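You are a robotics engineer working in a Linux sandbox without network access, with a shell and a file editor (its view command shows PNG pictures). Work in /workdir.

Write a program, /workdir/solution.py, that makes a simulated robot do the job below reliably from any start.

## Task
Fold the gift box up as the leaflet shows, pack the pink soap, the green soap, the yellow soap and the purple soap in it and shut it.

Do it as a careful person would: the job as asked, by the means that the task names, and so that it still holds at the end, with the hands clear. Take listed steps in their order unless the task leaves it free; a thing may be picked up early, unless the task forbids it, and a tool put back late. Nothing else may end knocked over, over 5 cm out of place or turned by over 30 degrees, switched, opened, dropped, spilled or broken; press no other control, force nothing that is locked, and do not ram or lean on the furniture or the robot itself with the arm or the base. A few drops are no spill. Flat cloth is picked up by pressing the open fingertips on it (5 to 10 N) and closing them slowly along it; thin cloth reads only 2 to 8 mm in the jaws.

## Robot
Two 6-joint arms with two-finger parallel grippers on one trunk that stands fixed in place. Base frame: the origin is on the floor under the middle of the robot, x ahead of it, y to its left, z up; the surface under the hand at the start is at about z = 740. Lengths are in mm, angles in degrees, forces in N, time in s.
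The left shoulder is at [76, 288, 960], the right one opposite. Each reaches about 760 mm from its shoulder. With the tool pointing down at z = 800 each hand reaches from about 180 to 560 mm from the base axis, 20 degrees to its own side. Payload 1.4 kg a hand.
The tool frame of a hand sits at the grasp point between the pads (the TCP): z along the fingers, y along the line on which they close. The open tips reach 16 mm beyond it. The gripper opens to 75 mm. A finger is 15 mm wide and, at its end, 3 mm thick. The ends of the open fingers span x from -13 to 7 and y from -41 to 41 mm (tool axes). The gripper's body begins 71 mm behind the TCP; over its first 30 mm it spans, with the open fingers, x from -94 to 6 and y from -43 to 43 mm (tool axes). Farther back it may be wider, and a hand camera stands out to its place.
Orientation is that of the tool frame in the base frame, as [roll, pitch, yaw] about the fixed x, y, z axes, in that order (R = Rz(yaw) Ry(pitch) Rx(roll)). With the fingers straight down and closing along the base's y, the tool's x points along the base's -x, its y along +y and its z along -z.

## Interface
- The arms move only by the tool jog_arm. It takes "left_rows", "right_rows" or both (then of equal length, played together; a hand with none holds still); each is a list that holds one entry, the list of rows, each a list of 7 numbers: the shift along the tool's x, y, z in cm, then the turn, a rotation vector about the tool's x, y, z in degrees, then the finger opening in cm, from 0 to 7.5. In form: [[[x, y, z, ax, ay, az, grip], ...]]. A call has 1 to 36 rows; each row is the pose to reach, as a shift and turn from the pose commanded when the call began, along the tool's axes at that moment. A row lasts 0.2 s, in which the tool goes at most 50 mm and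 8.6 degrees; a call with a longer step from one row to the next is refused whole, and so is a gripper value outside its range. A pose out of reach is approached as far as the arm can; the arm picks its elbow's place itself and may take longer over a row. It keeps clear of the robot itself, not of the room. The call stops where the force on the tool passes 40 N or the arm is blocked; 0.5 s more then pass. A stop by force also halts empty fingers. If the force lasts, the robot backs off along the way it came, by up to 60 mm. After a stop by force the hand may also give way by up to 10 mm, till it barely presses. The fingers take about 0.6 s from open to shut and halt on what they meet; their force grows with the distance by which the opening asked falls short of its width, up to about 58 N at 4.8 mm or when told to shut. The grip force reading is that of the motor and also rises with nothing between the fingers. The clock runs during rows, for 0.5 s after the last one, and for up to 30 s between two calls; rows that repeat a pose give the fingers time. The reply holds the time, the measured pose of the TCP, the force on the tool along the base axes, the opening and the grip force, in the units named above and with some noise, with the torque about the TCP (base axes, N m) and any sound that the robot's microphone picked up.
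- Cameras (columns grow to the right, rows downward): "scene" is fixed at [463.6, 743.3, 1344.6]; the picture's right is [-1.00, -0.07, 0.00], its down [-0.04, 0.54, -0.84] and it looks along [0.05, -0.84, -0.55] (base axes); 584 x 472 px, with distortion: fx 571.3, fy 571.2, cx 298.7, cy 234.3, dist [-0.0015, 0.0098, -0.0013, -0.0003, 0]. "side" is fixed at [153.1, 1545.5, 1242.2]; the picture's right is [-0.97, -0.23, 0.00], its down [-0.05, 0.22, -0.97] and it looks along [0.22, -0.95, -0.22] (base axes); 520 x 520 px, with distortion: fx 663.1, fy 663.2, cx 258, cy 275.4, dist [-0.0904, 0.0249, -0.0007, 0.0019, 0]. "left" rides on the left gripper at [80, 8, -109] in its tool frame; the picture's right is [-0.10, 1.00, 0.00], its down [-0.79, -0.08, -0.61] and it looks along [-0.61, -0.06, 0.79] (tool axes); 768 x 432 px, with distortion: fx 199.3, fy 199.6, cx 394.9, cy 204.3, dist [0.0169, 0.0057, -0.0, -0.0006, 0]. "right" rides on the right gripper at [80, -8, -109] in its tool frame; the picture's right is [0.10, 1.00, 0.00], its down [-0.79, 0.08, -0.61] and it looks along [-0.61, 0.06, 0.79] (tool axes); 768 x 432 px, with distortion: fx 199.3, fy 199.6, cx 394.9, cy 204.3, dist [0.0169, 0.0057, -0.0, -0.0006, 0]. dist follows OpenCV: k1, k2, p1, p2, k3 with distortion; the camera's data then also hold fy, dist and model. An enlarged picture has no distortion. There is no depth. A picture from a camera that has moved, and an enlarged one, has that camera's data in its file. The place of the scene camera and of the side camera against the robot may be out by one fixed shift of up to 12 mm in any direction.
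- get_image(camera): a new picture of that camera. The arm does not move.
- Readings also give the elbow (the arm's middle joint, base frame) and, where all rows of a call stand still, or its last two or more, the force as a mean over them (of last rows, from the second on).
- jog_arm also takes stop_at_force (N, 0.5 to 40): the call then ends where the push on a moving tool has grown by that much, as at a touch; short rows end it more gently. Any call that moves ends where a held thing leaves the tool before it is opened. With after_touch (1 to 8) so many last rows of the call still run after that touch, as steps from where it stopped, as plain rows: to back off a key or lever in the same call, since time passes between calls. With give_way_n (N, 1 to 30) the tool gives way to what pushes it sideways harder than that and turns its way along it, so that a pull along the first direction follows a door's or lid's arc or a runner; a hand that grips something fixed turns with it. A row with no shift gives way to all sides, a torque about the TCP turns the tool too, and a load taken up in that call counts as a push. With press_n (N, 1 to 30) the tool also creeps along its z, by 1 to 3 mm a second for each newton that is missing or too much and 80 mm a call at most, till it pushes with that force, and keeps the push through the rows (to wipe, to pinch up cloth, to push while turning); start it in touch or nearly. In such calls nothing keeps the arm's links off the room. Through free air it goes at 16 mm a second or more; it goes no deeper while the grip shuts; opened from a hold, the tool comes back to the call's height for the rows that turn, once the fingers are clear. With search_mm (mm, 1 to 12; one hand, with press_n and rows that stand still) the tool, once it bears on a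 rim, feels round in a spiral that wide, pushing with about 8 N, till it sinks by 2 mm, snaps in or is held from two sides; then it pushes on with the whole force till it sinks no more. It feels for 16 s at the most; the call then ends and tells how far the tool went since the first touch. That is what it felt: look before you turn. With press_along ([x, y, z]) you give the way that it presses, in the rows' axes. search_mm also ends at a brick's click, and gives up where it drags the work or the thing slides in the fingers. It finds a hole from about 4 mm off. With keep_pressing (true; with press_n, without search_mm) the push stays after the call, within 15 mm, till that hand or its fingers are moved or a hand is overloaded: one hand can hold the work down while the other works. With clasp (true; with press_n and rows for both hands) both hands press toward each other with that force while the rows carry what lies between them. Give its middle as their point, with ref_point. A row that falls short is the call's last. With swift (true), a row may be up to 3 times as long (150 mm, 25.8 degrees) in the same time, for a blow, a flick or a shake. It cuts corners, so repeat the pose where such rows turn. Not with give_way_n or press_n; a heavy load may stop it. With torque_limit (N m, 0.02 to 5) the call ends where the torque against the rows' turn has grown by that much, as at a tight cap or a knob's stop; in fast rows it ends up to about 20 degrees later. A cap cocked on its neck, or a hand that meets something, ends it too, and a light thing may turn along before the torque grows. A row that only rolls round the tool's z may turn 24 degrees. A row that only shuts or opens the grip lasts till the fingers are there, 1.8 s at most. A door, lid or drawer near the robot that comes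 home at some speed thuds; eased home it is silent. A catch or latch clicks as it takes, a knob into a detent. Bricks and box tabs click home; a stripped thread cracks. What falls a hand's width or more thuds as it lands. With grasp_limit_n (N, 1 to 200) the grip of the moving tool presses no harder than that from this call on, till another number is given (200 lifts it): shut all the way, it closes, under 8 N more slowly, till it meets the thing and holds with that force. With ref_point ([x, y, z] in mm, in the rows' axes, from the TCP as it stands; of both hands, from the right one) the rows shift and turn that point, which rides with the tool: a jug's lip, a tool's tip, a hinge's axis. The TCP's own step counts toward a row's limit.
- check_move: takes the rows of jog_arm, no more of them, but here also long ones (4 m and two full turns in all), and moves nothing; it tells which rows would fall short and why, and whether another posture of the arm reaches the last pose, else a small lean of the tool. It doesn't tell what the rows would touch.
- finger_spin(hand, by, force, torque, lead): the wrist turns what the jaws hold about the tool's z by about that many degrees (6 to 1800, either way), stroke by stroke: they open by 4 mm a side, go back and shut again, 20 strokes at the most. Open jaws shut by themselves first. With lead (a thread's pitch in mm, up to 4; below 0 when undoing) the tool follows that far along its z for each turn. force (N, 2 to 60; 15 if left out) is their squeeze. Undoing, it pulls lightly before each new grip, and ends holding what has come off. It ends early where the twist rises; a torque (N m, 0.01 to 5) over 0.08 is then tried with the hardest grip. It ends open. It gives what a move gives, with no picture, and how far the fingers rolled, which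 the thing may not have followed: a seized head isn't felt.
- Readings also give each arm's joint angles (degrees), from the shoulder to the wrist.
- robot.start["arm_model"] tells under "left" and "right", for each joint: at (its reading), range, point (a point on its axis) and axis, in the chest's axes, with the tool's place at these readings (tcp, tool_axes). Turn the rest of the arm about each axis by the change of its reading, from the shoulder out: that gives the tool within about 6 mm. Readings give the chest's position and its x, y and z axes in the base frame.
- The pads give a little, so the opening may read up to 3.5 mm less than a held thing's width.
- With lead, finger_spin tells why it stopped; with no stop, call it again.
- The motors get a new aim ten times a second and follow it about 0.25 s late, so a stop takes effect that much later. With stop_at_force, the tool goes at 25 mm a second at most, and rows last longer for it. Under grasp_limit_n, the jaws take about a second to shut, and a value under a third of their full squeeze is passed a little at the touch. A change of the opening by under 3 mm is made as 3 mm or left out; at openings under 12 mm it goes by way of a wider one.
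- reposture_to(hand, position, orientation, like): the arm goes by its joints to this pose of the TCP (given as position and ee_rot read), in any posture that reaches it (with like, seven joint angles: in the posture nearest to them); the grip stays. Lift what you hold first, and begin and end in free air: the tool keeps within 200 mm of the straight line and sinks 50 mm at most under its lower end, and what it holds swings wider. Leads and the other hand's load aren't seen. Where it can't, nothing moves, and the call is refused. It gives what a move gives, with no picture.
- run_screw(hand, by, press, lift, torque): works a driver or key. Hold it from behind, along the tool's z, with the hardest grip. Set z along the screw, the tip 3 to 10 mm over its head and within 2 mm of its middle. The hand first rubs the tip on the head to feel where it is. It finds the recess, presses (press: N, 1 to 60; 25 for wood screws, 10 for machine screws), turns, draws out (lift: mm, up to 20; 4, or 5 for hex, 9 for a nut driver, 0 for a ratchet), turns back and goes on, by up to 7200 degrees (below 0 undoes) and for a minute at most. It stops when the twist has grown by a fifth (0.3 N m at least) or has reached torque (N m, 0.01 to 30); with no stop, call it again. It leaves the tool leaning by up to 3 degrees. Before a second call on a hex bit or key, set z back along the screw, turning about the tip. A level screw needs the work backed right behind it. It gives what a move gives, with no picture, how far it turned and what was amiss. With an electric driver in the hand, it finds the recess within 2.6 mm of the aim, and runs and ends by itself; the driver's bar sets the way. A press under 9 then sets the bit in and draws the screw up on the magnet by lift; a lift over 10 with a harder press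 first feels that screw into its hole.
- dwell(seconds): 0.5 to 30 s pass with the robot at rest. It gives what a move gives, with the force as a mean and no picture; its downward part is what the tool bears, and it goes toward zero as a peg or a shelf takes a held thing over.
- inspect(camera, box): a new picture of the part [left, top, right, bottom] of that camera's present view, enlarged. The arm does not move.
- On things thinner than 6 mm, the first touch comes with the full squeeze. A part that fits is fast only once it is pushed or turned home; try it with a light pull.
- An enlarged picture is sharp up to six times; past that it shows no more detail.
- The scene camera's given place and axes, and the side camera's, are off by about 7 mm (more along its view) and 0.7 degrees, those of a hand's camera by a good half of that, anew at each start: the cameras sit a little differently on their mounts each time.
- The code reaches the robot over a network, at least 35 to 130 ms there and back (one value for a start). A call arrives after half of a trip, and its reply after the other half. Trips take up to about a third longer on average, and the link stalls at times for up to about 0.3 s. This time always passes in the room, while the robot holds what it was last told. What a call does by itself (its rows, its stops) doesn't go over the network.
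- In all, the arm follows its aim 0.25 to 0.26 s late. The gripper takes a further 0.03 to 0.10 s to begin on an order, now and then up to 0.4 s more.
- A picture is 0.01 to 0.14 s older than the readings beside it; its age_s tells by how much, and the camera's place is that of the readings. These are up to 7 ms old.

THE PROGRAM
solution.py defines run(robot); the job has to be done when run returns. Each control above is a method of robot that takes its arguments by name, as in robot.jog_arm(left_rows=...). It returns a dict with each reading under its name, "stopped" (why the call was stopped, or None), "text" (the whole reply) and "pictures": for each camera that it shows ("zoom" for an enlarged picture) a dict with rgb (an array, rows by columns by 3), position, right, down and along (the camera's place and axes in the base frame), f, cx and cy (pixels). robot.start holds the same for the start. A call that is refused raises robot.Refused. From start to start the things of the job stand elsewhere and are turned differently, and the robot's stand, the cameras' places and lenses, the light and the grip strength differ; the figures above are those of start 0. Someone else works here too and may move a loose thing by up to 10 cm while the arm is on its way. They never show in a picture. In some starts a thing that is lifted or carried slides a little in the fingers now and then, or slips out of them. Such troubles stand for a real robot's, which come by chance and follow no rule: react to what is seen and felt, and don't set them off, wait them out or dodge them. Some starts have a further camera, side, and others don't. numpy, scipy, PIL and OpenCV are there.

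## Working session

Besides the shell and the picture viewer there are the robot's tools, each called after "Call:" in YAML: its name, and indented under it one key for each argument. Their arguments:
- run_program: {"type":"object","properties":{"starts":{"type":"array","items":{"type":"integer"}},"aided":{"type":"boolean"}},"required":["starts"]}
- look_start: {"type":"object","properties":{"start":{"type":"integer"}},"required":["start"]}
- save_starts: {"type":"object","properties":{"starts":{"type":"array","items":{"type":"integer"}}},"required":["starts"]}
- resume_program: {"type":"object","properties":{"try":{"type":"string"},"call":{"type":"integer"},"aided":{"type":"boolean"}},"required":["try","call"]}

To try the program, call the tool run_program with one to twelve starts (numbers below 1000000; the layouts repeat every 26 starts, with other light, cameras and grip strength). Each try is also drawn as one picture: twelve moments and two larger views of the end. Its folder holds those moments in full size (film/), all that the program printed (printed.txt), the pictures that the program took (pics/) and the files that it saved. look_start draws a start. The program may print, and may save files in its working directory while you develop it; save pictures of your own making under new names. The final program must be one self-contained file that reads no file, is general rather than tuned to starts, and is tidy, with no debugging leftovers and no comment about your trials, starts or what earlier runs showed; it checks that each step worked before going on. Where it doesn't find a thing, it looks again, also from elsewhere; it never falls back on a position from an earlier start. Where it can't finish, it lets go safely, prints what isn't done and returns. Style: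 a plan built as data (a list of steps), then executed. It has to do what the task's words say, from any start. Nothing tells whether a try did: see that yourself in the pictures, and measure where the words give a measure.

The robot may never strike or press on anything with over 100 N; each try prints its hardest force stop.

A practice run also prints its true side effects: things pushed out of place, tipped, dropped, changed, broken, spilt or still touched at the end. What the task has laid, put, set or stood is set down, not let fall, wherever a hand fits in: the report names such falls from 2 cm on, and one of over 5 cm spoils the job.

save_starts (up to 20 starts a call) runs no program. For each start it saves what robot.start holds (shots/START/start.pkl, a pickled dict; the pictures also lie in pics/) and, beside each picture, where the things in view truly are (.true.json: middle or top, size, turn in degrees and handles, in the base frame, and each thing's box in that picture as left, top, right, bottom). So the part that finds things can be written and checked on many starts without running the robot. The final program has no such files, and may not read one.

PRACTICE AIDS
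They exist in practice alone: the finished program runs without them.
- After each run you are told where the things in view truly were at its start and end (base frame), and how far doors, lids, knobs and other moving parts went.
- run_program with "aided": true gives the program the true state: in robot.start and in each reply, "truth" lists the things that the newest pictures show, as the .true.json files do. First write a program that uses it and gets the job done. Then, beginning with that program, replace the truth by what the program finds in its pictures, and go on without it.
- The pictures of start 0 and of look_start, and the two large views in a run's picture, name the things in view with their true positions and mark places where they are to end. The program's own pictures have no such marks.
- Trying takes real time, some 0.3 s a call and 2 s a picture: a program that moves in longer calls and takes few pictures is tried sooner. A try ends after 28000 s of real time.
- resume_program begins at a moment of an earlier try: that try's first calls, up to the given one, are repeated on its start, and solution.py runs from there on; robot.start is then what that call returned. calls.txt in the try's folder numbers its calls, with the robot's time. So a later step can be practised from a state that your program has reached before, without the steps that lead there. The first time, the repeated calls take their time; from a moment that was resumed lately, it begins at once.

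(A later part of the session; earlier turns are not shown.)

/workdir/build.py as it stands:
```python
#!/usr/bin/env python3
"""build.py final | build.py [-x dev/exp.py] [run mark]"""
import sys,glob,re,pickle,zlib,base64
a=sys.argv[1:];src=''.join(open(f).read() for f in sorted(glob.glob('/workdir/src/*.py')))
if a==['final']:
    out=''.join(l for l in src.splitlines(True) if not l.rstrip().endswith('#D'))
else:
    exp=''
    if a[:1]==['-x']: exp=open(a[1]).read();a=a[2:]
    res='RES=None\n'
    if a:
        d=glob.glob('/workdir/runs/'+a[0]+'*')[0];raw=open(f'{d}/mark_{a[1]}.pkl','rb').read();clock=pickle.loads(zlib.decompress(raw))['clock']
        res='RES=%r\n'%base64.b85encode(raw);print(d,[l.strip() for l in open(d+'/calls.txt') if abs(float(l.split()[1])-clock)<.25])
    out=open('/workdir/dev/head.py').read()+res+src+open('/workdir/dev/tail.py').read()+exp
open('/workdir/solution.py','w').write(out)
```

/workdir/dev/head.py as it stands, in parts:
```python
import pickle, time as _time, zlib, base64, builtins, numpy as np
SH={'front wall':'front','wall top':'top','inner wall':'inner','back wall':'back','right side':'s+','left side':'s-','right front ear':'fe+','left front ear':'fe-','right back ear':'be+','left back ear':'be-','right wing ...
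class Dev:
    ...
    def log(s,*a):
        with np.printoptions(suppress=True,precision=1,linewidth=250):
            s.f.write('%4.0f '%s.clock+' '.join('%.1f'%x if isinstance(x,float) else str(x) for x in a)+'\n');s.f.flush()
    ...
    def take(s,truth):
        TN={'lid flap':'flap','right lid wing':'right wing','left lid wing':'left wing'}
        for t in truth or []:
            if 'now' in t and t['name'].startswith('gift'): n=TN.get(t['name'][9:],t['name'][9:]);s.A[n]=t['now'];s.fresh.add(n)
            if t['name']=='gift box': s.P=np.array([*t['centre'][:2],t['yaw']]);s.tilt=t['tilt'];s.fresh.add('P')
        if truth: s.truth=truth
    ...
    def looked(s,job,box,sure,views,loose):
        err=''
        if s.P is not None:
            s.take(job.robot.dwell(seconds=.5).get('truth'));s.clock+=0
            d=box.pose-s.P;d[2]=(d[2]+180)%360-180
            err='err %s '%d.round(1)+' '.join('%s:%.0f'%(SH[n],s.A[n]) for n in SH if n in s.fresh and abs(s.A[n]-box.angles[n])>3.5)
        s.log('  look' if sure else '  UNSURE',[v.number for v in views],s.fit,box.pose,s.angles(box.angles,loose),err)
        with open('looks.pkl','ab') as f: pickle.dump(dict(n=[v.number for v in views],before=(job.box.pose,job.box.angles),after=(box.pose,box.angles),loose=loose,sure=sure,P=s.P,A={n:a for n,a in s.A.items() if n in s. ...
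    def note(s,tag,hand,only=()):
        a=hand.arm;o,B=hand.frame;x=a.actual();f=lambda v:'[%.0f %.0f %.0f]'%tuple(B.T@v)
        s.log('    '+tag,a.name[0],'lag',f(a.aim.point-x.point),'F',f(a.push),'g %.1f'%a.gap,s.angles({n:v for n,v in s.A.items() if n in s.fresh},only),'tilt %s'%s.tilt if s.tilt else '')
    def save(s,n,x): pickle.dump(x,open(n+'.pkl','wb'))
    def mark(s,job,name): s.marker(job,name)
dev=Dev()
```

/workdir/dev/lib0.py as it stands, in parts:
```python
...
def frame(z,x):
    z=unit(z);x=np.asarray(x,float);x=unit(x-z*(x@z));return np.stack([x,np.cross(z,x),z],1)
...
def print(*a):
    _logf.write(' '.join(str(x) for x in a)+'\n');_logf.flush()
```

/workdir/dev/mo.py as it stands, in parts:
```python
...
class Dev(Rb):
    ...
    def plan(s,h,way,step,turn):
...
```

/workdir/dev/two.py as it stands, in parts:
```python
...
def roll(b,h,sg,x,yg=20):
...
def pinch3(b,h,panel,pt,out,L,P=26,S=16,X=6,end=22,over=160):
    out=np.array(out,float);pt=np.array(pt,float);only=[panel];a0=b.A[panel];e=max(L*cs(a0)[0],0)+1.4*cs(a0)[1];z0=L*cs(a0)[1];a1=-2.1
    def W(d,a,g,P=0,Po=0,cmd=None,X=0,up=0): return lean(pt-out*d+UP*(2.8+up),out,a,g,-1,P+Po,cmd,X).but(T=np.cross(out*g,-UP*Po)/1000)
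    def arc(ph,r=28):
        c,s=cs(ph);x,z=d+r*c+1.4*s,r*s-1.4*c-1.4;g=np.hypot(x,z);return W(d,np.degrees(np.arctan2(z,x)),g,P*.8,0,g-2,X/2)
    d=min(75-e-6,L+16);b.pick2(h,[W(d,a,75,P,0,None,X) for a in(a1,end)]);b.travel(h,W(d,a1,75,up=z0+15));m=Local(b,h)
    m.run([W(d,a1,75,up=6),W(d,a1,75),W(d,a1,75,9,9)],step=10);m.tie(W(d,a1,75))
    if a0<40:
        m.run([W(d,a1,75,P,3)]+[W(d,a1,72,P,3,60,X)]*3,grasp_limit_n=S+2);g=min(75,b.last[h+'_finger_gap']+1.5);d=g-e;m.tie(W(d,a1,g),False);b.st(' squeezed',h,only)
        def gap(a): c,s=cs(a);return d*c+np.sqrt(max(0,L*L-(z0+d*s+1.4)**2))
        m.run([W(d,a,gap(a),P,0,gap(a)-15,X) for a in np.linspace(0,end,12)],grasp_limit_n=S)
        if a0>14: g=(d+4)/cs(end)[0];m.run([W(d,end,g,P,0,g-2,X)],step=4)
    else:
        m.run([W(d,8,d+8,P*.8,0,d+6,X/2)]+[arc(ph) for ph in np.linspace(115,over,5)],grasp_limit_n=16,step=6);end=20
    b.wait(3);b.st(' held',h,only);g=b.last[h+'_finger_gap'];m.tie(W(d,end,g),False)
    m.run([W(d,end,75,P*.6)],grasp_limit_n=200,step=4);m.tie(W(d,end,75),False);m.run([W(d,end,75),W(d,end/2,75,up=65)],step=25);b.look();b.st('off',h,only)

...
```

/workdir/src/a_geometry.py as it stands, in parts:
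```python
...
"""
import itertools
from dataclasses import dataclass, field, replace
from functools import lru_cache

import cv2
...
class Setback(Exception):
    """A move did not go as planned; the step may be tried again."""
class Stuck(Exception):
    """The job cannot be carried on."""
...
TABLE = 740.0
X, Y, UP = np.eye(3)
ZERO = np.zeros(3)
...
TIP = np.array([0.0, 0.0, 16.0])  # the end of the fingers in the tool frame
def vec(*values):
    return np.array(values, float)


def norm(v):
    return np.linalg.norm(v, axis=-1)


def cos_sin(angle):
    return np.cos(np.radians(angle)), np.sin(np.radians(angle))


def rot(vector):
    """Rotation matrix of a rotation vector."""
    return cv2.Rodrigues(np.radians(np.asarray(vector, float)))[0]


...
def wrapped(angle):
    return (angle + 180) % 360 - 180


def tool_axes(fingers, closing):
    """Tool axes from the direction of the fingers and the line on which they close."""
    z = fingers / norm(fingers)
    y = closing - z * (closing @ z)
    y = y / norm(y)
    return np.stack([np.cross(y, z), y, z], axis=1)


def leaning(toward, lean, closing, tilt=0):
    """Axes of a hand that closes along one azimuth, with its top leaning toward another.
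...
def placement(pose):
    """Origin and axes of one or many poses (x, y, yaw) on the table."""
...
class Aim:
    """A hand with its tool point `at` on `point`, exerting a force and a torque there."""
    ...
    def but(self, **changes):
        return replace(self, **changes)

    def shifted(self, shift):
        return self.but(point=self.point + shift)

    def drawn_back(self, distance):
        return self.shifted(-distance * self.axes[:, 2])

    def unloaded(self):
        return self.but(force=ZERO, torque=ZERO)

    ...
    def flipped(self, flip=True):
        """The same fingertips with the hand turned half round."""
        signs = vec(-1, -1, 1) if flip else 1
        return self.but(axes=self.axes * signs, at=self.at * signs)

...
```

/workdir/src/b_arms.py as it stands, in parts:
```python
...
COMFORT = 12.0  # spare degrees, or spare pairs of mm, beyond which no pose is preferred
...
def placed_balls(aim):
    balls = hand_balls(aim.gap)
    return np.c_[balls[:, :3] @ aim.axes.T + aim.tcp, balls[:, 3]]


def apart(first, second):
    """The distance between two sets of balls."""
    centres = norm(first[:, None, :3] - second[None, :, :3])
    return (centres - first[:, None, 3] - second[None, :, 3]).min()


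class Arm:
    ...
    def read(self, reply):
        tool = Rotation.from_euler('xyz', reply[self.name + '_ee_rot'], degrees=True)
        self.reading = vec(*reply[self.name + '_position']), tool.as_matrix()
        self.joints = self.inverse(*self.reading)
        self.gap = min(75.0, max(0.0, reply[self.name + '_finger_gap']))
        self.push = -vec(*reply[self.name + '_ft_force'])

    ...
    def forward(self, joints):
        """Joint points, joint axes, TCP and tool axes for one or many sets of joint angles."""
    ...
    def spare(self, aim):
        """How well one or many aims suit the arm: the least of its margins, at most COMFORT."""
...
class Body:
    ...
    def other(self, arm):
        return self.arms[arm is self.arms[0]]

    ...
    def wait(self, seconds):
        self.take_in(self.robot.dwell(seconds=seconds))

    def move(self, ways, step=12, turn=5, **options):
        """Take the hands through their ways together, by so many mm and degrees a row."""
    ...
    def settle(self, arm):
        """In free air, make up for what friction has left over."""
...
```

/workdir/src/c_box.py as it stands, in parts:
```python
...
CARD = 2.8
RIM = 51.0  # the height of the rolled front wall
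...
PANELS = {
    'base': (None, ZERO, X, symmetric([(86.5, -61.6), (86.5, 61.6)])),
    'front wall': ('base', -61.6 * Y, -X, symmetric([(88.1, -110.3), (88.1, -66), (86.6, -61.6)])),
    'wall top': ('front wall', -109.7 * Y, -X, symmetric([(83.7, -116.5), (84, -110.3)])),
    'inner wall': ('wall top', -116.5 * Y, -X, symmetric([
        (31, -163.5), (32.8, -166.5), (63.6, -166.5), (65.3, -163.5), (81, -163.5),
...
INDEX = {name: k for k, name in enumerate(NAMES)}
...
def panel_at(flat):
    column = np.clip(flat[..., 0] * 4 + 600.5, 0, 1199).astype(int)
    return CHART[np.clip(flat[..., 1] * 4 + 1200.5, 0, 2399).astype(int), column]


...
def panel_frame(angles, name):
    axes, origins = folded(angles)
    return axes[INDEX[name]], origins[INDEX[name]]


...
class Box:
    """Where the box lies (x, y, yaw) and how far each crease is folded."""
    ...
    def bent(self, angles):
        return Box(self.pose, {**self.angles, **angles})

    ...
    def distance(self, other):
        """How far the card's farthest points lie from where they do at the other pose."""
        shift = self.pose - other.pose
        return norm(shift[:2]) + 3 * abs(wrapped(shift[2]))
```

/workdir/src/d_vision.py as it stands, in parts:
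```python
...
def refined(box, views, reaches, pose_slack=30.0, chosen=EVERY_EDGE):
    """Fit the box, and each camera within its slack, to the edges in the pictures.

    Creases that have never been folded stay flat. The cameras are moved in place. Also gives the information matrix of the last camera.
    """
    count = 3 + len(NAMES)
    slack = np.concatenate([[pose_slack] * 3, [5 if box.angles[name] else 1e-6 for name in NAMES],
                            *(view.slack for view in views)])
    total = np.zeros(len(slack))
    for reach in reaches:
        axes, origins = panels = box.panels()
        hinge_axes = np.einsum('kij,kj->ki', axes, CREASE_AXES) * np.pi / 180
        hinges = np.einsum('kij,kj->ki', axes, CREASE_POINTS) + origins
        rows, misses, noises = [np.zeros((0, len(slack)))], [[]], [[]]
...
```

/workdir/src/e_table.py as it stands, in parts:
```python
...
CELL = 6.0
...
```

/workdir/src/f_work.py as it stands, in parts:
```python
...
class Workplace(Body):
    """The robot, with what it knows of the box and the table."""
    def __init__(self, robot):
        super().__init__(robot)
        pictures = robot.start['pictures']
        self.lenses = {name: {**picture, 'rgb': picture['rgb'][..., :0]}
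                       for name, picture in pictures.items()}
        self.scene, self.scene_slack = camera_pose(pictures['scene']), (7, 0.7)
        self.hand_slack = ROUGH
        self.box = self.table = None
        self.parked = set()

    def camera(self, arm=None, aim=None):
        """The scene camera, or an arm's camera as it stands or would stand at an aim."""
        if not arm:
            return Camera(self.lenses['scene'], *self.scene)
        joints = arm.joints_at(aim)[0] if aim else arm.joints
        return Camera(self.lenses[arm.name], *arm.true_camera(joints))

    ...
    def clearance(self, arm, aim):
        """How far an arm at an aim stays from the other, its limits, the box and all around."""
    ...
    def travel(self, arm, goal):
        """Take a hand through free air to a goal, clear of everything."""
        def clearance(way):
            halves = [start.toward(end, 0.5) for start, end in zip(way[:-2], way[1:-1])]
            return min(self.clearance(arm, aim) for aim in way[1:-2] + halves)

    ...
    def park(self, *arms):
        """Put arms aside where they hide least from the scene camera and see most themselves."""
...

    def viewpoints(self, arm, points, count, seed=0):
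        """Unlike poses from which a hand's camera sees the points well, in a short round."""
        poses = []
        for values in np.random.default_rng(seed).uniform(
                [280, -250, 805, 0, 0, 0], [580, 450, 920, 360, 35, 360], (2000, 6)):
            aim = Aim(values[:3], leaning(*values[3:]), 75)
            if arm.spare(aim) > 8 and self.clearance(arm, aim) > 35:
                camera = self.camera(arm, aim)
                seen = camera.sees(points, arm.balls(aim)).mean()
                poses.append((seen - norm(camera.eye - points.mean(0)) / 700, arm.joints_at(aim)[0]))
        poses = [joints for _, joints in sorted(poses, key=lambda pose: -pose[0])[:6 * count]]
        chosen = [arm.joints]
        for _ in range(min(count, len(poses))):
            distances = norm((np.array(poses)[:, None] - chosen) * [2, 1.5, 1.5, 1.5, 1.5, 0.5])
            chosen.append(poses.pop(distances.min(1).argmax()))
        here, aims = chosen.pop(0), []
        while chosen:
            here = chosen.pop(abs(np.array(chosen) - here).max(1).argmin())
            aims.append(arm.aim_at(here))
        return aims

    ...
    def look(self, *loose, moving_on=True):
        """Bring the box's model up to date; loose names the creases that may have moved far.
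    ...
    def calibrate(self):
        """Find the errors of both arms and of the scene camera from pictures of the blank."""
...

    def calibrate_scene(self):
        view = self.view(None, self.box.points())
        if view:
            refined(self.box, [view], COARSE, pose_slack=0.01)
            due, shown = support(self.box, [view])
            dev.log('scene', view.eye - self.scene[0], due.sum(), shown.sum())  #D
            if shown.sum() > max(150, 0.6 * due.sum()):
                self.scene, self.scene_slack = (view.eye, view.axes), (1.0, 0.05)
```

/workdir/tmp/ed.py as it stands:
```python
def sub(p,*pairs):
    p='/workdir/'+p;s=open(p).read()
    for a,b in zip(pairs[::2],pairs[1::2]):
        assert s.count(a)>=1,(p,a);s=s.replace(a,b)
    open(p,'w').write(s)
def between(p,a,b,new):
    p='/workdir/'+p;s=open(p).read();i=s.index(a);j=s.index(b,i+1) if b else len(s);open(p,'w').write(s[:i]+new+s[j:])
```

```bash
cd /workdir && cat > src/g_planner.py <<'EOF'


# ---------------------------------------------------------------- choosing how and where

DOABLE, GOOD = 3.0, 7.0  # ratings that will do as the box lies, and that it is moved for
GRID = np.stack(np.mgrid[260:661:20, -140:421:20, -180:180:10], -1).astype(float)
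NEW_GRIP = 300.0  # taking hold of the box counts as much as sliding it this far


@dataclass(frozen=True, eq=False)
class Way:
    """How a hand could do its part of a step.

    aims are its most telling poses in the box frame, the first of them in free air.
    From detail the step makes all the others.
    """
    cost: float
    aims: list
    detail: tuple


class Hand:
    """An arm that does its part of a step, with aims given in the box frame."""

    def __init__(self, work, arm, way):
        self.work, self.arm, self.way = work, arm, way
        self.frame = placement(work.box.pose)

    def placed(self, aims):
        return [aim.placed(*self.frame) for aim in aims]

    def follow(self, *aims, **options):
        self.work.move({self.arm: self.placed(aims)}, **options)

    def follow_with(self, other, others_aims, *aims, **options):
        ways = {self.arm: self.placed(aims), other.arm: other.placed(others_aims)}
        self.work.move(ways, **options)

    def tie(self, aim, turn=False):
        """Move the frame so that the hand is at this aim just where it has got to."""
        actual = self.arm.actual(aim.at)
        axes = actual.axes @ aim.axes.T if turn else self.frame[1]
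        self.frame = actual.point - axes @ aim.point, axes
        self.arm.aim = actual if turn else actual.but(axes=self.arm.aim.axes)

    def grasp(self, aim):
        """Take a wall of the box between the fingers."""
        self.follow(aim.but(gap=self.arm.aim.gap))
        self.follow(*[aim] * 4, grasp_limit_n=45)

    def let_go(self, gap=30.0):
        self.work.let_go(self.arm, gap)


def rating(work, arm, way, poses):
    """How well a way suits an arm with the box at each of some poses."""
    values = np.full(len(poses), COMFORT)
    for aim in way.aims[::-1]:
        alive = np.flatnonzero(values > 0)
        if alive.size:
            origin, axes = placement(poses[alive])
            balls = placed_balls(aim)
            middles = origin[:, None] + balls[:, :3] @ np.swapaxes(axes, 1, 2)
            margins = [values[alive], arm.spare(aim.placed(origin, axes)),
                       work.table.clearance(middles, balls[:, 3]).min(1) / 2]
            if aim.force[2] < 0:
                margins.append(work.table.footing(middles[:, :2]).min(1) / 2)
            values[alive] = np.min(margins, axis=0)
    return values


def clear_ways(box, ways):
    """The ways on which the hand's body comes up to the box without touching it."""
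    points = np.pad(Box(ZERO, box.angles).points() - UP * TABLE, ((0, 0), (0, 1)))
    return [way for way in ways
            if all(apart(placed_balls(aim)[6:], points) > 0 for aim in way.aims[:2])]


def castings(work, step):
    """Each choice of arms for a step, as a list of (arm, the ways of its part)."""
    for parts in step.options(work):
        parts = [clear_ways(work.box, ways) for ways in parts]
        if all(parts):
            for arms in itertools.permutations(work.arms, len(parts)):
                yield list(zip(arms, parts))


def best_ways(work, step, pose, least):
    """The best list of (arm, way) for a step with the box at a pose, or None."""
    best, best_value = None, -np.inf
    for casting in castings(work, step):
        ranked = []
        for arm, ways in casting:
            rated = [(value - way.cost, arm, way) for way in ways
                     if (value := rating(work, arm, way, pose[None])[0]) >= least]
            ranked.append([(value, (arm, way), np.vstack([
                arm.balls(aim.placed(*placement(pose))) for aim in way.aims]))
                for value, arm, way in sorted(rated, key=lambda entry: -entry[0])[:7]])
        for entries in itertools.product(*ranked):
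            values, choice, balls = zip(*entries)
            room = min(apart(*balls) / 2, 20) if len(balls) == 2 else 20
            if room >= least and sum(values) + room / 2 > best_value:
                best, best_value = choice, sum(values) + room / 2
    return best


def suitability(work, step, poses):
    """At which poses of the box each hand of a step has a good way."""
    suited = np.zeros(len(poses), bool)
    for casting in castings(work, step):
        alive = ~suited
        if len(casting) == 2:
            alive &= casting[0][0].side * cos_sin(poses[:, 2])[0] > 0.2
        for arm, ways in casting:
            wanting = alive.copy()
            for way in sorted(ways, key=lambda way: way.cost)[:40]:
                wanting[wanting] = rating(work, arm, way, poses[wanting]) < GOOD + 1
            alive &= ~wanting
        suited |= alive
    return suited


def tolls(work, poses, start):
    """What it costs to slide the box through each pose; infinite where it must not be."""
    points = Box(ZERO, work.box.angles).points()[::4] - UP * TABLE
    origins, axes = placement(poses)
    points = origins[:, None] + points @ np.swapaxes(axes, 1, 2)
    room = work.table.clearance(points).min(1)
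    footing = work.table.footing(origins)
    overhang = (work.table.footing(points) < 0).mean(1)
    allowed = (room >= min(10, room[start])) & (footing >= min(70, footing[start]))
    return np.where(allowed, 1 + np.maximum(30 - room, 0) / 6 + 4 * overhang, np.inf)


def slides(toll, turning):
    """All slides between neighbouring poses of the grid: from, to and at what cost."""
    index = np.arange(toll.size).reshape(GRID.shape[:3])
    padded = np.pad(index, ((1, 1), (1, 1), (0, 0)), mode='edge')
    edges = []
    for step in itertools.product((-1, 0, 1), (-1, 0, 1), (-1, 0, 1) if turning else (0,)):
        target = np.roll(padded, step, (0, 1, 2))[1:-1, 1:-1].ravel()
        cost = (toll + toll[target]) / 2 * (norm(vec(20, 20, 22) * step) + 1)
        edges.append(np.c_[index.ravel(), target, cost][np.isfinite(cost)])
    return np.unique(np.vstack(edges), axis=0).T


def first_leg(work, steps, mover):
    """Find the best place for some steps, and the first hold on the way there.

    Gives the arm, its way and the poses through which it is to slide the box.
    """
    poses = GRID.reshape(-1, 3)
    start = norm(poses - vec(*work.box.pose[:2], wrapped(work.box.pose[2]))).argmin()
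    poses = poses + work.box.pose - poses[start]
    toll = tolls(work, poses, start)
    allowed = np.flatnonzero(np.isfinite(toll))
    sources, targets, costs = slides(toll, mover.turning)
    holds = [(arm, way) for (arm, ways), in castings(work, mover) for way in ways]
    edges = []
    for layer, (arm, way) in enumerate(holds, 1):
        rated = np.zeros(len(poses))
        rated[allowed] = rating(work, arm, way, poses[allowed])
        held = np.flatnonzero((rated > GOOD) | (rated > DOABLE) & (norm(poses - poses[start]) < 40))
        inside = np.isin(sources, held) & np.isin(targets, held)
        shift = layer * len(poses)
        price = NEW_GRIP / 2 + 8 * (way.cost + COMFORT - rated[held])
        edges += [np.c_[sources + shift, targets + shift, costs][inside], np.c_[held, held + shift, price]]
    sources, targets, costs = np.vstack(edges).T
    size = (len(holds) + 1) * len(poses)
    graph = sparse.csr_matrix((costs, (sources.astype(int), targets.astype(int))), (size, size))
    costs, before = dijkstra(graph, False, start, True)
    goals = np.flatnonzero(np.isfinite(costs[:len(poses)]) & (costs[:len(poses)] > 0))
    count = sum(suitability(work, step, poses[goals]).astype(int) for step in steps)
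    values = (costs[goals] + 100 * toll[goals] - NEW_GRIP * count)[count > 0]
    refused = []
    for goal in goals[count > 0][values.argsort()]:
        if len(refused) > 25 or any(norm(poses[goal] - pose) < 35 for pose in refused):
            continue
        if any(best_ways(work, step, poses[goal], GOOD) for step in steps):
            path = [goal]
            while path[0] != start:
                path.insert(0, before[path[0]])
            leg = np.array(list(itertools.takewhile(lambda node: node >= len(poses), path[1:])))
            dev.log('  route to', poses[goal], 'holds', sum(node < len(poses) for node in path) - 1, 'suits', count[goals == goal], 'of', (count > 0).sum(), len(goals), 'refused', len(refused))  #D
            return *holds[leg[0] // len(poses) - 1], poses[leg % len(poses)]
        refused.append(poses[goal])
    raise Setback('there is no good place for the box')
EOF
cat > src/h_folding.py <<'EOF'


# ---------------------------------------------------------------- the steps of the folding

# Points on the outside of two closed fingers, from their end; the first four are its corners.
NIB = np.array([(x, side * (2.5 + 0.18 * back), -back) for back in range(0, 48, 3)
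                for side in (-1, 1) for x in (-6 - 0.85 * back, 6)])
TILTS = list(itertools.product((90, 270), range(-30, 31, 10)))  # (closing, tilt) for leaning()


def sign_of(name):
    return 1 if name.startswith('right') else -1


def contact(angles, name, place, axes):
    """With closed fingers ending by a place on a panel, the point of them that touches it."""
    nib = NIB @ axes.T @ panel_frame(angles, name)[0]
    on_panel = panel_at(nib + vec(*place, 0)) == INDEX[name]
    on_panel[:4] = True
    return nib[on_panel][nib[on_panel, 2].argmax()]


def touching(angles, name, place, axes, push=0.0, off=0.0):
    """Closed fingers that push on the outside of a panel, or keep so far off it."""
    turn, origin = panel_frame(angles, name)
    depth = CARD / 2 + off + contact(angles, name, place, axes)[2]
    return Aim(origin + turn @ vec(*place, -depth), axes, force=push * turn[:, 2])


def standing(point, axes, push=0.0):
    """Closed fingers that press down on a level spot."""
    return Aim(point - UP * (NIB[:4] @ axes[2]).min(), axes, force=-UP * push)


def above(aim, height):
    return aim.unloaded().shifted(UP * height)


def side_grip(side, along, tilt, flip, angle=88.0):
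    """Fingers shut on a side that stands at an angle."""
    axes, origin = panel_frame({side: angle}, side)
    c, s = cos_sin(tilt)
    fingers = axes @ vec(-sign_of(side) * c, s, 0)
    point = origin + axes @ vec(112 * sign_of(side), along, 0)
    return Aim(point, tool_axes(fingers, axes[:, 2])).flipped(flip)


def side_ways(box, side, along=0, tilts=(-30, 0, 30), more=lambda grip: []):
    ways = []
    for tilt, flip in itertools.product(tilts, (False, True)):
        detail = side, along, tilt, flip
        grip = side_grip(*detail, box.angles[side]).but(gap=35)
        aims = [grip.drawn_back(45), grip, *more(side_grip(*detail))]
        ways.append(Way(0.1 * abs(tilt), aims, detail))
    return ways


def take_side(work, hand):
    """Grip a side and stand it upright."""
    hand.grasp(side_grip(*hand.way.detail, work.box.angles[hand.way.detail[0]]))
    grip = side_grip(*hand.way.detail)
    hand.follow(grip)
    if hand.arm.gap > 7:
        raise Setback('the side is not between the fingers')
    return grip


class Step:
    """A step of the plan.

    done() tells whether it still needs doing. options() lists how it could be done, each
    as the ways of one hand, or of a hand before and a hand behind the box. act() does it
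    with the hands at the first aims of their ways, and leaves them clear of the box.
    loose names the creases that may move far meanwhile.
    """
    loose = ()

    def prepare(self, work):
        """Find out what options() needs to know."""


@dataclass(frozen=True, eq=False)
class Slide(Step):
    """Slide the box through some poses, by a side if one stands and else by pressing on it."""
    turning: bool
    poses: np.ndarray = None

    def options(self, work):
        if self.turning:
            return [([way for side in ('left side', 'right side') if work.box.angles[side] > 55
                      for way in side_ways(work.box, side)],)]
        tips = [standing(vec(0, along, CARD), leaning(toward, 15, closing), 8)
                for along in (25,) for toward in range(0, 360, 90) for closing in range(0, 360, 90)]
        return [([Way(0, [above(tip, 30), tip], (tip,)) for tip in tips],)]

    def act(self, work, hand):
        shifts = np.unwrap(self.poses - self.poses[0], period=360, axis=0)
        shifts[1:-1] = (shifts[:-2] + shifts[1:-1] + shifts[2:]) / 3
        poses = work.box.pose + shifts
        if self.turning:
            grip = take_side(work, hand)
            way = [grip.placed(*placement(pose)) for pose in poses]
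        else:
            tip, = hand.way.detail
            hand.follow(above(tip, 0), tip)
            way = []
            for pose, heading in zip(poses, np.gradient(poses, axis=0)):
                aim = tip.placed(*placement(pose))
                way.append(aim.but(force=aim.force + 4.4 * heading / norm(heading)))
        work.move({hand.arm: way})
        work.box = Box(poses[-1], work.box.angles)
        hand.let_go(30 if self.turning else 0)


@dataclass(frozen=True)
class Pinch(Step):
    """Crease a panel that hangs on one which lies on the table.

    One fingertip pins the lying panel while the other pushes the edge in and up. Card
    springs back, so this takes several strokes; the last folds it as far as `over`.
    """
    name: str
    along: float
    length: float
    squeeze: float
    over: float
    rest: float

    def __str__(self):
        return f'fold the {self.name} up'

    @property
    def loose(self):
        return (self.name,)

    def done(self, work):
        return work.box.angles[self.name] >= self.rest

    def aim(self, flip, inset, lean, gap, press=0.0, outer=0.0, told=None, inward=0.0):
        """The inner tip on the card, inset from the crease, and the outer raised by the lean."""
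        _, crease, axis, _ = PANELS[self.name]
        out = np.cross(UP, axis)
        c, s = cos_sin(lean)
        return Aim(crease + Y * self.along - out * inset + UP * CARD,
                   tool_axes(out * s - UP * c, out * c + UP * s), told or gap, TIP - Y * gap / 2,
                   -UP * (press + outer) - out * inward,
                   np.cross(out * gap, -UP * outer) / 1000).flipped(flip)

    def stance(self, box):
        """How far out and how high the panel's edge is, and where the inner tip goes."""
        c, s = cos_sin(box.angles[self.name])
        out = max(self.length * c, 0) + CARD / 2 * s
        return out, self.length * s, min(69 - out, self.length + 16)

    def forces(self, effort=1.0):
        """Squeeze, press on the inner tip and push toward it."""
        squeeze = self.squeeze * effort
        return squeeze, 10 + 1.08 * squeeze, 0.36 * squeeze

    def options(self, work):
        _, height, inset = self.stance(work.box)
        _, press, inward = self.forces()
        ways = []
        for flip in (False, True):
            aims = [self.aim(flip, inset, lean, 75, press, inward=inward) for lean in (-2, 22)]
            ways.append(Way(0, [above(aims[0], height + 15), *aims], (flip,)))
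        return [(ways,)]

    def act(self, work, hand):
        def aim(*values, **more):
            return self.aim(*hand.way.detail, inset, *values, **more)

        def spanning(lean):
            c, s = cos_sin(lean)
            gap = inset * c + np.sqrt(max(0, self.length ** 2 - (height + inset * s + CARD / 2) ** 2))
            return aim(lean, gap, press, told=gap - 15, inward=inward)

        def folding(angle):
            c, s = cos_sin(angle)
            radius = min(28, 0.45 * inset + 3)
            x, z = inset + radius * c + CARD / 2 * s, radius * s - CARD / 2 * (1 + c)
            gap = np.hypot(x, z)
            return aim(np.degrees(np.arctan2(z, x)), gap, 0.8 * press, told=gap - 2, inward=inward / 2)

        before = work.box.angles[self.name]
        out, height, inset = self.stance(work.box)
        squeeze, press, inward = self.forces((1, 1.15, 0.9, 1.3)[work.setbacks[self] % 4])
        hand.follow(above(aim(-2, 75), 6), aim(-2, 75), aim(-2, 75, 9, 9), step=10)
        dev.note('down', hand)  #D
        hand.tie(aim(-2, 75), turn=True)
        if before < 40:
            hand.follow(aim(-2, 75, press, 3), *[aim(-2, 72, press, 3, 60, inward)] * 3,
                        grasp_limit_n=squeeze + 2)
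            dev.note('squeezed', hand, self.loose)  #D
            gap = min(75, hand.arm.gap + 1.5)
            inset = gap - out
            hand.tie(aim(-2, gap))
            hand.follow(*map(spanning, np.linspace(0, 22, 12)), grasp_limit_n=squeeze)
            if before > 14:
                gap = (inset + 4) / cos_sin(22)[0]
                hand.follow(aim(22, gap, press, told=gap - 2, inward=inward), step=4)
        else:
            upright = aim(8, inset + 8, 0.8 * press, told=inset + 6, inward=inward / 2)
            angles = np.linspace(min(115, self.over), self.over, 5)
            hand.follow(upright, *map(folding, angles), grasp_limit_n=16, step=6)
        work.wait(3)
        dev.note('held', hand, self.loose)  #D
        hand.tie(aim(21, hand.arm.gap))
        hand.follow(aim(21, 75, 0.6 * press), grasp_limit_n=200, step=4)
        hand.tie(aim(21, 75))
        hand.follow(aim(21, 75), above(aim(10, 75), 65), step=25)


@dataclass(frozen=True)
class Ear(Step):
    """Sweep an ear in with closed fingers while the other hand pins the far end of the blank."""
    name: str

    def __str__(self):
        return f'fold the {self.name} in'

    @property
    def side(self):
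        return PANELS[self.name][0]

    @property
    def loose(self):
        return (self.name,)

    @property
    def end(self):
        return -1 if 'front' in self.name else 1

    def done(self, work):
        return work.box.angles[self.name] >= 75

    def spot(self, box, angle):
        """The folds at which the ear is met at an angle, and the place on it to push."""
        side = np.interp(angle, [0, 10, 90, 150], [box.angles[self.side], 84, 82, 76])
        place = (sign_of(self.name) * np.interp(angle, [30, 120], [104, 114]),
                 self.end * np.interp(angle, [0, 70], [110 - 2 * self.end, 100]))
        return {self.name: angle, self.side: side}, self.name, place

    def sweep(self, box, axes, count):
        begin = box.angles[self.name]
        aims = [touching(*self.spot(box, angle), axes) for angle in np.linspace(begin, 152, count)]
        near = touching(*self.spot(box, begin), axes, off=10)
        return [above(near, 50), near, *aims]

    def leverage(self, box, axes, angle):
        """How much a push tips the side over for what it folds the ear."""
        angles, name, place = self.spot(box, angle)
        angles[self.side] = 87 if angle < 90 else angles[self.side]
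        x, y = abs(contact(angles, name, place, axes)[:2] + place)
        return (x - 86.5) / (y - 58)

    def options(self, work):
        box, sweeps = work.box, []
        for toward, lean, closing in itertools.product(range(0, 360, 45), (12, 24), range(0, 360, 45)):
            axes = leaning(toward, lean, closing)
            early, later, last = (self.leverage(box, axes, angle) for angle in (5, 25, 152))
            sweeps.append((25 * max(early, later) + 8 * last + 0.1 * lean, axes))
        least = min(cost for cost, _ in sweeps)
        sweeps = [Way(cost - least, self.sweep(box, axes, 3), (axes,))
                  for cost, axes in sweeps if cost < least + 9]
        pins = []
        for off, lean, closing in itertools.product((-40, 0, 40), (10, 25), range(0, 360, 45)):
            pin = standing(vec(0, -128 * self.end, CARD), leaning(off - 90 * self.end, lean, closing), 20)
            pins.append(Way(0.03 * abs(off), [above(pin, 30), pin], (pin,)))
        return [(sweeps, pins)[::-self.end]]

    def act(self, work, *hands):
        sweeper, holder = hands[::-self.end]
        (axes,), (pin,) = sweeper.way.detail, holder.way.detail
        holder.follow(above(pin, 0), pin, step=15)
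        aims = self.sweep(work.box, axes, 14)
        sweeper.follow(*aims[:2], step=15)
        sweeper.follow(*aims[2:4], step=5)
        sweeper.follow(*aims[4:])
        work.wait(3)
        dev.note('swept', sweeper, (self.name, self.side))  #D
        back = [touching(*self.spot(work.box, angle), axes) for angle in np.linspace(152, 80, 8)]
        sweeper.follow(*back, above(back[-1], 45))
        holder.let_go(0)
        work.box = work.box.bent({self.name: 82.0, self.side: 72.0})


@dataclass(frozen=True)
class Straighten(Step):
    """Stand a side upright again, so that its ear ends up within the roll."""
    name: str

    def __str__(self):
        return f'straighten the {self.name}'

    def done(self, work):
        return work.box.angles[self.name] >= 80 - 5 * work.tries[self]

    def options(self, work):
        return [(side_ways(work.box, self.name),)]

    def act(self, work, hand):
        grip = take_side(work, hand)
        hand.follow(side_grip(*hand.way.detail, 97), grip)
        hand.let_go()
        work.box = work.box.bent({self.name: 80.0})


class Roll(Step):
    """Raise the front wall and roll its end in over the ears.

    The hand behind lifts the box by a side, so that the other can get a fingertip under
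    the card, and then holds it down.
    """
    loose = ('front wall', 'inner wall')

    def __str__(self):
        return 'roll the front wall over the ears'

    def done(self, work):
        angles = work.box.angles
        return work.clicks or angles['front wall'] > 80 and angles['wall top'] + angles['inner wall'] > 160

    @staticmethod
    def folds(wall, roll):
        top = min(max(roll / 2, roll - 11), 90)
        return {'front wall': wall, 'wall top': top, 'inner wall': roll - top}

    def strokes(self, x, closing, tilt):
        """The aims that go under the card, that raise it and that roll it in."""
        def pushing(wall, roll, lean, push):
            axes = leaning(-90, lean, closing, tilt)
            return touching(self.folds(wall, roll), 'inner wall', (x, -146), axes, push)

        def rolling(roll, lean, spare):
            turn, origin = panel_frame(self.folds(90, roll), 'inner wall')
            point = origin + turn @ vec(x, -146, -CARD / 2)
            gap = 45 if roll < 80 else (point[1] + 63) / cos_sin(lean)[0]
            tip = TIP + Y * cos_sin(closing)[1] * (gap + max(0, spare)) / 2
            return Aim(point, leaning(-90, lean, closing, tilt), gap + spare, tip,
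                       7 * (turn[:, 2] if roll <= 100 else -UP))

        low = leaning(-90, 40, closing, tilt)
        under = [Aim(vec(x, -183, 10), low), Aim(vec(x, -153, 9), low),
                 Aim(vec(x, -149, 14), low, force=Y + UP)]
        up = [pushing(*values) for values in (
            (20, 20, 40, 2.5), (30, 21, 38, 2.5), (40, 22, 35, 2.5), (50, 22, 32, 2.5),
            (60, 22, 30, 2.5), (70, 22, 30, 2.5), (80, 22, 30, 3), (91, 24, 30, 5.5))]
        over = [rolling(*values) for values in (
            (40, 30, 15), (65, 28, 15), (90, 25, 18), (105, 20, 6), (120, 15, 0), (135, 10, -3),
            (150, 5, -3), (165, 2, -4), (180, 0, -4))]
        return under, up, over

    def options(self, work):
        options = []
        for side in ('left side', 'right side'):
            rolls = []
            for closing, tilt in TILTS:
                detail = 15 * sign_of(side), closing, tilt
                under, up, over = self.strokes(*detail)
                aims = [above(under[0], 40), under[0], up[3], up[-1], over[2], over[5], over[-1]]
                rolls.append(Way(0.2 * abs(tilt), aims, detail))
            holds = side_ways(work.box, side, 22, (-30,),
                              lambda grip: [above(grip, 38), grip.but(force=-20 * UP)])
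            options.append((rolls, holds))
        return options

    def act(self, work, roller, holder):
        under, up, over = self.strokes(*roller.way.detail)
        grip = take_side(work, holder)
        holder.follow(above(grip, 38))
        roller.follow(*under[:2])
        roller.follow_with(holder, [grip, grip.but(force=-20 * UP)], under[2], step=8)
        dev.note('under', roller, ROLLED)  #D
        roller.follow(*up, step=8)
        dev.note('up', roller, ROLLED)  #D
        roller.follow(over[0], step=8)
        roller.follow(*over[1:3], step=8, grasp_limit_n=25)
        dev.note('90', roller, ROLLED)  #D
        roller.follow(*over[3:], step=4)
        roller.follow(*[over[-1].but(gap=0)] * 3, grasp_limit_n=45)
        dev.note('rolled', roller, ROLLED)  #D
        roller.let_go()
        holder.let_go()
        work.box = work.box.bent({'front wall': 90.0, 'wall top': 80.0, 'inner wall': 99.0})


class Lock(Step):
    """Press on the roll until both of its tabs have clicked into their slots."""

    def __str__(self):
        return 'click the tabs into their slots'

    def done(self, work):
        return work.clicks >= 2

    def options(self, work):
        x = (0, 45, -45)[work.tries[self] % 3]
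        tips = [standing(vec(x, -57, RIM), leaning(90, 5, closing, tilt), 24)
                for closing in (0, 180) for tilt in (0,)]
        return [([Way(0, [above(tip, 25), tip], (tip,)) for tip in tips],)]

    def act(self, work, hand):
        tip, = hand.way.detail
        hand.follow(above(tip, 2), tip.but(force=tip.force / 2))
        hand.follow(tip, tip)
        dev.note('pressed', hand, ROLLED)  #D
        hand.let_go(0)
        work.box = work.box.bent({'wall top': 90.0, 'inner wall': 90.0})


class BackWall(Step):
    """Raise the back wall.

    The hand in front tips the box by its front wall, so that the other can get a
    fingertip under the lid, and then holds it down.
    """
    loose = ('back wall', 'lid')

    def __str__(self):
        return 'raise the back wall'

    def done(self, work):
        return work.box.angles['back wall'] > 30

    @staticmethod
    def grips(closing, tilt):
        """The front wall held as the box lies, and with the box tipped forward."""
        grip = Aim(vec(0, -58.3, 20), leaning(0, 0, closing, tilt))
        pivot, turn = -63 * Y, rot(14 * X)
        return grip, grip.placed(pivot - turn @ pivot + 3 * UP, turn)

    @staticmethod
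    def strokes(closing, tilt):
        """The aims that go under the lid, and those that raise it."""
        low = leaning(90, 40, closing, tilt)
        under = [Aim(vec(0, 250, 10), low), Aim(vec(0, 206, 10), low),
                 Aim(vec(0, 203, 16), low, force=UP - Y)]
        up = [touching({'back wall': wall, 'lid': lid}, 'lid', (0, 109.6 + out), low, push)
              for wall, lid, out, push in (
                  (14, 9, 92, 1.5), (24, 12, 88, 1.5), (36, 14, 80, 2), (50, 15, 62, 2),
                  (64, 15, 42, 2.5), (76, 15, 32, 3), (86, 16, 28, 3.5))]
        return under, up

    def options(self, work):
        holds, lifts = [], []
        for detail in TILTS:
            (grip, tipped), (under, up) = self.grips(*detail), self.strokes(*detail)
            aims = [grip.but(gap=35).drawn_back(50), grip.but(force=-10 * UP), tipped]
            holds.append(Way(0.2 * abs(detail[1]), aims, detail))
            aims = [above(under[0], 70).shifted(25 * Y), up[3], under[0], up[-1]]
            lifts.append(Way(0.2 * abs(detail[1]), aims, detail))
        return [(holds, lifts)]

    def act(self, work, holder, lifter):
        (grip, tipped), (under, up) = self.grips(*holder.way.detail), self.strokes(*lifter.way.detail)
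        holder.grasp(grip)
        holder.follow(tipped)
        lifter.follow(under[0].shifted(25 * Y), *under[:2])
        lifter.follow_with(holder, [grip, grip.but(force=-10 * UP)], under[2], step=8)
        lifter.follow(*up, step=8)
        work.wait(3)
        dev.note('up', lifter, self.loose)  #D
        lifter.follow(up[-2].unloaded(), up[-3].unloaded(), up[-3].unloaded().shifted(90 * Y), step=10)
        holder.let_go()
        work.box = work.box.bent({'back wall': 45.0, 'lid': 10.0})


class Shut(Step):
    """Bring the lid over, tuck its flap in behind the front wall and press it home.

    The hand in front first holds the box and then pushes on the flap. The hand behind
    ends with both fingertips on the lid, the rear one holding the box down.
    """
    loose = ('back wall', 'lid')
    WALL, SPAN = 87, 62.0

    def __str__(self):
        return 'shut the lid'

    def done(self, work):
        return work.box.angles['back wall'] + work.box.angles['lid'] > 175

    def raised(self, slope):
        return {'back wall': self.WALL, 'lid': 180 - self.WALL - slope}

    def tucking(self, closing, tilt):
        """The aim that holds the box, and those that push the flap in as the lid sinks."""
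        axes = leaning(-90, 45, closing, tilt)
        pushes = [touching({**self.raised(slope), 'flap': flap}, 'flap', (0, 222.6 + out), axes, push, off)
                  for slope, flap, out, push, off in (
                      (28, 57, 26, 0, 12), (28, 60, 26, 0.5, 0), (28, 80, 26, 3, 0),
                      (27, 103, 27, 5.5, 0), (21, 101, 25, 5.8, 0), (14, 99, 21, 6.5, 0))]
        return Aim(vec(0, -58, RIM + 1), axes, force=2 * Y - 12 * UP), pushes

    def astride(self, closing, tilt, slope, pull, press, push):
        """Both tips on the lid: the rear one pulls and presses, the other pushes on the lid."""
        turn, origin = panel_frame(self.raised(slope), 'lid')
        tip = TIP + Y * cos_sin(closing)[1] * (self.SPAN / 2 + 1.2)
        return Aim(origin + turn @ vec(0, 118.2, -CARD / 2), leaning(90, slope, closing, tilt),
                   self.SPAN, tip, turn[:, 2] * push - Y * pull - UP * press,
                   np.cross(turn[:, 1] * (self.SPAN + 2.4), turn[:, 2] * push) / 1000)

    def swinging(self, box, closing, tilt):
        """The aims that swing the lid over the box with one tip, and set the other on it."""
        aims = []
        for wall, lid, lean, push, off in (
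                (min(45, box.angles['back wall']), 8, 60, 0, 15), (55, 14, 56, 1, 0),
                (70, 24, 48, 1.7, 0), (82, 36, 40, 2, 0), (87, 50, 32, 2.3, 0), (87, 64, 26, 2.5, 0)):
            turn, origin = panel_frame({'back wall': wall, 'lid': lid}, 'lid')
            tip = TIP - Y * cos_sin(closing)[1] * (self.SPAN / 2 + 1.2)
            aims.append(Aim(origin + turn @ vec(0, 120.6 + self.SPAN, -CARD / 2 - off),
                            leaning(90, lean, closing, tilt), self.SPAN, tip, push * turn[:, 2]))
        return [aims[0].shifted(30 * Y), *aims,
                self.astride(closing, tilt, 28, 0, 3, 2), self.astride(closing, tilt, 28, 0, 9, 1)]

    def options(self, work):
        tucks, swings = [], []
        for detail in TILTS:
            (hold, pushes), aims = self.tucking(*detail), self.swinging(work.box, *detail)
            tucks.append(Way(0.2 * abs(detail[1]), [above(hold, 25), hold, pushes[0], pushes[3]], detail))
            aims = [*aims[:2], aims[4], aims[-1], self.astride(*detail, 0, 0, 4, 7)]
            if abs(detail[1]) <= 10:
                swings.append(Way(0.5 * abs(detail[1]), aims, detail))
        return [(tucks, swings)]

    def act(self, work, tucker, closer):
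        def astride(*values):
            return self.astride(*closer.way.detail, *values)

        hold, pushes = self.tucking(*tucker.way.detail)
        tucker.follow(hold.unloaded(), hold)
        closer.follow(*self.swinging(work.box, *closer.way.detail), step=8)
        dev.note('swung', closer, LIDDED)  #D
        tucker.follow(hold.unloaded(), hold.unloaded().shifted(vec(0, -35, 2)),
                      pushes[0].shifted(vec(0, -25, -5)), pushes[0])
        for push, slope in zip(pushes[1:], (28, 28, 27, 21, 14)):
            tucker.follow_with(closer, [astride(slope, 0.6 * push.force[1], 9, 1.5)], push, step=5)
            dev.note('push', tucker, LIDDED)  #D
        away = [pushes[-1].unloaded().shifted(shift) for shift in (vec(0, -4, 1), vec(0, -50, 30))]
        tucker.follow_with(closer, [astride(13, 0, 9, 3)] * 2, *away, step=8)
        dev.note('out', closer, LIDDED)  #D
        closer.follow(astride(6, 0, 6, 5), astride(0, 0, 4, 7), step=4, turn=2)
        work.wait(3)
        dev.note('home', closer, LIDDED)  #D
        closer.let_go(self.SPAN)
        work.box = work.box.bent({'back wall': 88.0, 'lid': 92.0, 'flap': 86.0})
EOF
cat > src/z_plan.py <<'EOF'


# ---------------------------------------------------------------- the plan

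# The stages come in this order; the steps within one stage may come in any.
PLAN = [
    [Pinch(name, along=0, length=48.2, squeeze=13.5, over=142, rest=74)
     for name in ('left side', 'right side')],
    [Ear(name) for name in ('left front ear', 'right front ear', 'left back ear', 'right back ear')],
    [Straighten(name) for name in ('left side', 'right side')],
    [Roll()],
    [Lock()],
    [Pinch(name, along=180, length=40.3, squeeze=12, over=162, rest=86)
     for name in ('left wing', 'right wing')],
    [Pinch('flap', along=0, length=40.3, squeeze=16.5, over=100, rest=45)],
    [BackWall()],
    [Shut()],
]
MOST_TRIES, MOST_SETBACKS = 12, 6


def attempt(work, step, choice):
    """Bring the hands up to the box, make sure that it still lies so, and do the step."""
    planned = work.box
    hands = [Hand(work, arm, way) for arm, way in choice]
    work.park(*(work.arms if len(hands) == 2 else [work.other(hands[0].arm)]))
    for hand in hands:
        dev.log('  way', hand.arm.name, [d for d in hand.way.detail if np.isscalar(d)], 'cost', float(hand.way.cost), 'rating', rating(work, hand.arm, hand.way, work.box.pose[None]))  #D
        work.travel(hand.arm, *hand.placed(hand.way.aims[:1]))
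    if not work.look(moving_on=False) or work.box.distance(planned) > 20:
        raise Setback('the box is not where it was')
    hands = [Hand(work, arm, way) for arm, way in choice]
    for hand in hands:
        hand.follow(hand.way.aims[0])
        work.settle(hand.arm)
    step.act(work, *hands)
    work.tries[step] += 1
    work.look(*step.loose)


def next_move(work, steps):
    """One of the steps and how to do it, or else a slide toward a place where one can be done."""
    for step in steps:
        step.prepare(work)
        if choice := best_ways(work, step, work.box.pose, DOABLE):
            return step, choice
    turning = max(work.box.angles['left side'], work.box.angles['right side']) > 55
    arm, way, poses = first_leg(work, steps, Slide(turning))
    return Slide(turning, poses), [(arm, way)]


def complete(work, stage):
    """Work at a stage until the pictures show all its steps done."""
    for _ in range(MOST_TRIES * (len(stage) + 1)):
        steps = [step for step in stage if not step.done(work)]
        if not steps:
            return
        step = steps[0]
        if work.tries[step] >= MOST_TRIES or work.setbacks[step] >= MOST_SETBACKS:
            break
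        try:
            step, choice = next_move(work, steps)
            dev.step(work, step)  #D
            attempt(work, step, choice)
        except Setback as setback:
            dev.log('SETBACK', setback)  #D
            work.setbacks[step if step in stage else steps[0]] += 1
            work.withdraw()
            work.look(*step.loose)
    raise Stuck(f'it did not work to {step}')


def run(robot):
    dev.take(robot.start.get('truth'))  #D
    work, left = Workplace(robot), list(PLAN)
    try:
        work.get_ready()
        while left:
            dev.mark(work, len(PLAN) - len(left))  #D
            complete(work, left[0])
            left.pop(0)
    except (Stuck, Setback, robot.Refused) as trouble:
        dev.log('STUCK', trouble)  #D
        print(f'Stopped: {trouble}. Not done: ' + ', '.join(str(step) for stage in left for step in stage))
    work.withdraw()
EOF
python3 - <<'EOF'
exec(open('/workdir/tmp/ed.py').read())
sub('src/a_geometry.py','import itertools\nfrom dataclasses','import itertools\nfrom collections import Counter\nfrom contextlib import suppress\nfrom dataclasses','from functools import lru_cache\n','')
sub('src/d_vision.py','''    Creases that have never been folded stay flat. The cameras are moved in place. Also gives the information matrix of the last camera.
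''','''    Creases that have never been folded stay flat. The cameras are moved in place.
    Also gives the information matrix of the last camera.
''')
open('/workdir/src/b_arms.py','a').write('''
    def let_go(self, arm, gap):
        """Ease off where the hand has got to, open it so wide and draw it back."""
        for opening in (arm.aim.gap, gap):
            arm.aim = arm.aim.but(point=arm.actual(TIP).point, at=TIP, axes=arm.actual().axes)
            options = {'grasp_limit_n': 200} if opening == gap else {}
            self.move({arm: [arm.aim.unloaded().but(gap=opening)]}, **options)
        self.move({arm: [arm.aim.drawn_back(50)]}, step=25)
''')
sub('src/f_work.py','''        self.parked = set()
''','''        self.parked = set()
        self.tries, self.setbacks = Counter(), Counter()
''','''    def viewpoints(self''','''    def withdraw(self):
        """Let go of whatever the hands touch and put the arms aside, as far as that goes."""
        for arm in self.arms:
            with suppress(Setback):
                if self.table and arm.name not in self.parked:
                    self.let_go(arm, min(75, arm.gap + 25))
        for arm in self.arms * 2:
            with suppress(Setback):
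                self.park(arm)

    def viewpoints(self''','''    def calibrate_scene(self):''','''    def get_ready(self):
        for _ in range(3):
            with suppress(Setback):
                return self.calibrate()
        raise Stuck('the blank cannot be made out')

    def calibrate_scene(self):''')
sub('dev/head.py',"    def mark(s,job,name): s.marker(job,name)\n","""    def mark(s,job,name): marker(job,name)
    def step(s,job,step): s.log('==',step if type(step).__name__!='Slide' else 'slide to %s'%step.poses[-1].round(),job.box.pose,'real %.0f'%(_time.time()-s.t0))
ROLLED=('front wall','wall top','inner wall','left side','right side','left front ear','right front ear');LIDDED=('back wall','lid','flap','left wing','right wing')
""","v.number for v in views","getattr(v,'number',0) for v in views")
open('/workdir/dev/tail.py','w').write('''

def freeze(x):
    if type(x).__name__ in('Arm','Aim','Box','Table','Workplace','Soap'): return ('OBJ',type(x).__name__,{k:freeze(v) for k,v in x.__dict__.items() if k not in('robot','room','tries','setbacks')})
    if type(x) in(list,): return [freeze(v) for v in x]
    if type(x) is dict: return {k:freeze(v) for k,v in x.items()}
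    return x
def thaw(x):
    if type(x) is tuple and len(x)==3 and isinstance(x[0],str) and x[0]=='OBJ':
        o=object.__new__(globals()[x[1]]);o.__dict__.update({k:thaw(v) for k,v in x[2].items()})
        if x[1]=='Table': o.room=CELL*ndimage.distance_transform_edt(CELL*np.arange(70)>=o.height[...,None]).astype(np.float32)
        if x[1]=='Workplace': o.tries,o.setbacks=Counter(),Counter()
        return o
    if type(x) is list: return [thaw(v) for v in x]
    if type(x) is dict: return {k:thaw(v) for k,v in x.items()}
    return x
def marker(work,name):
    work.wait(.5);dev.log('MARK',name,dev.angles(work.box.angles))
    open(f'mark_{name}.pkl','wb').write(zlib.compress(pickle.dumps(dict(clock=dev.clock,work=freeze(work),stage=name,P=dev.P,A=dev.A))))
if RES:
    RES=pickle.loads(zlib.decompress(base64.b85decode(RES)));_W=Workplace;PLAN=[[]]*RES['stage']+PLAN[RES['stage']:];dev.P,dev.A=RES['P'],RES['A']
    def resumed(robot): w=thaw(RES['work']);w.robot=robot;w.get_ready=lambda:None;return w
    _run=run;_mark=marker
    def marker(work,name):
        if name>RES['stage']: g=work.__dict__.pop('get_ready',None);_mark(work,name)
    def run(robot):
        def init(self,robot): self.__dict__.update(resumed(robot).__dict__)
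        Workplace.__init__=init;_run(robot)
''')
EOF
./build.py && python3 -c "import solution" ; rm -f log.txt; python3 -c "import numpy,scipy,sys;print(numpy.__version__,scipy.__version__,sys.version)"
```

```text
2.3.5 1.16.1 3.13.15 (main, Aug  5 2026, 12:25:43) [GCC 15.3.0]
```

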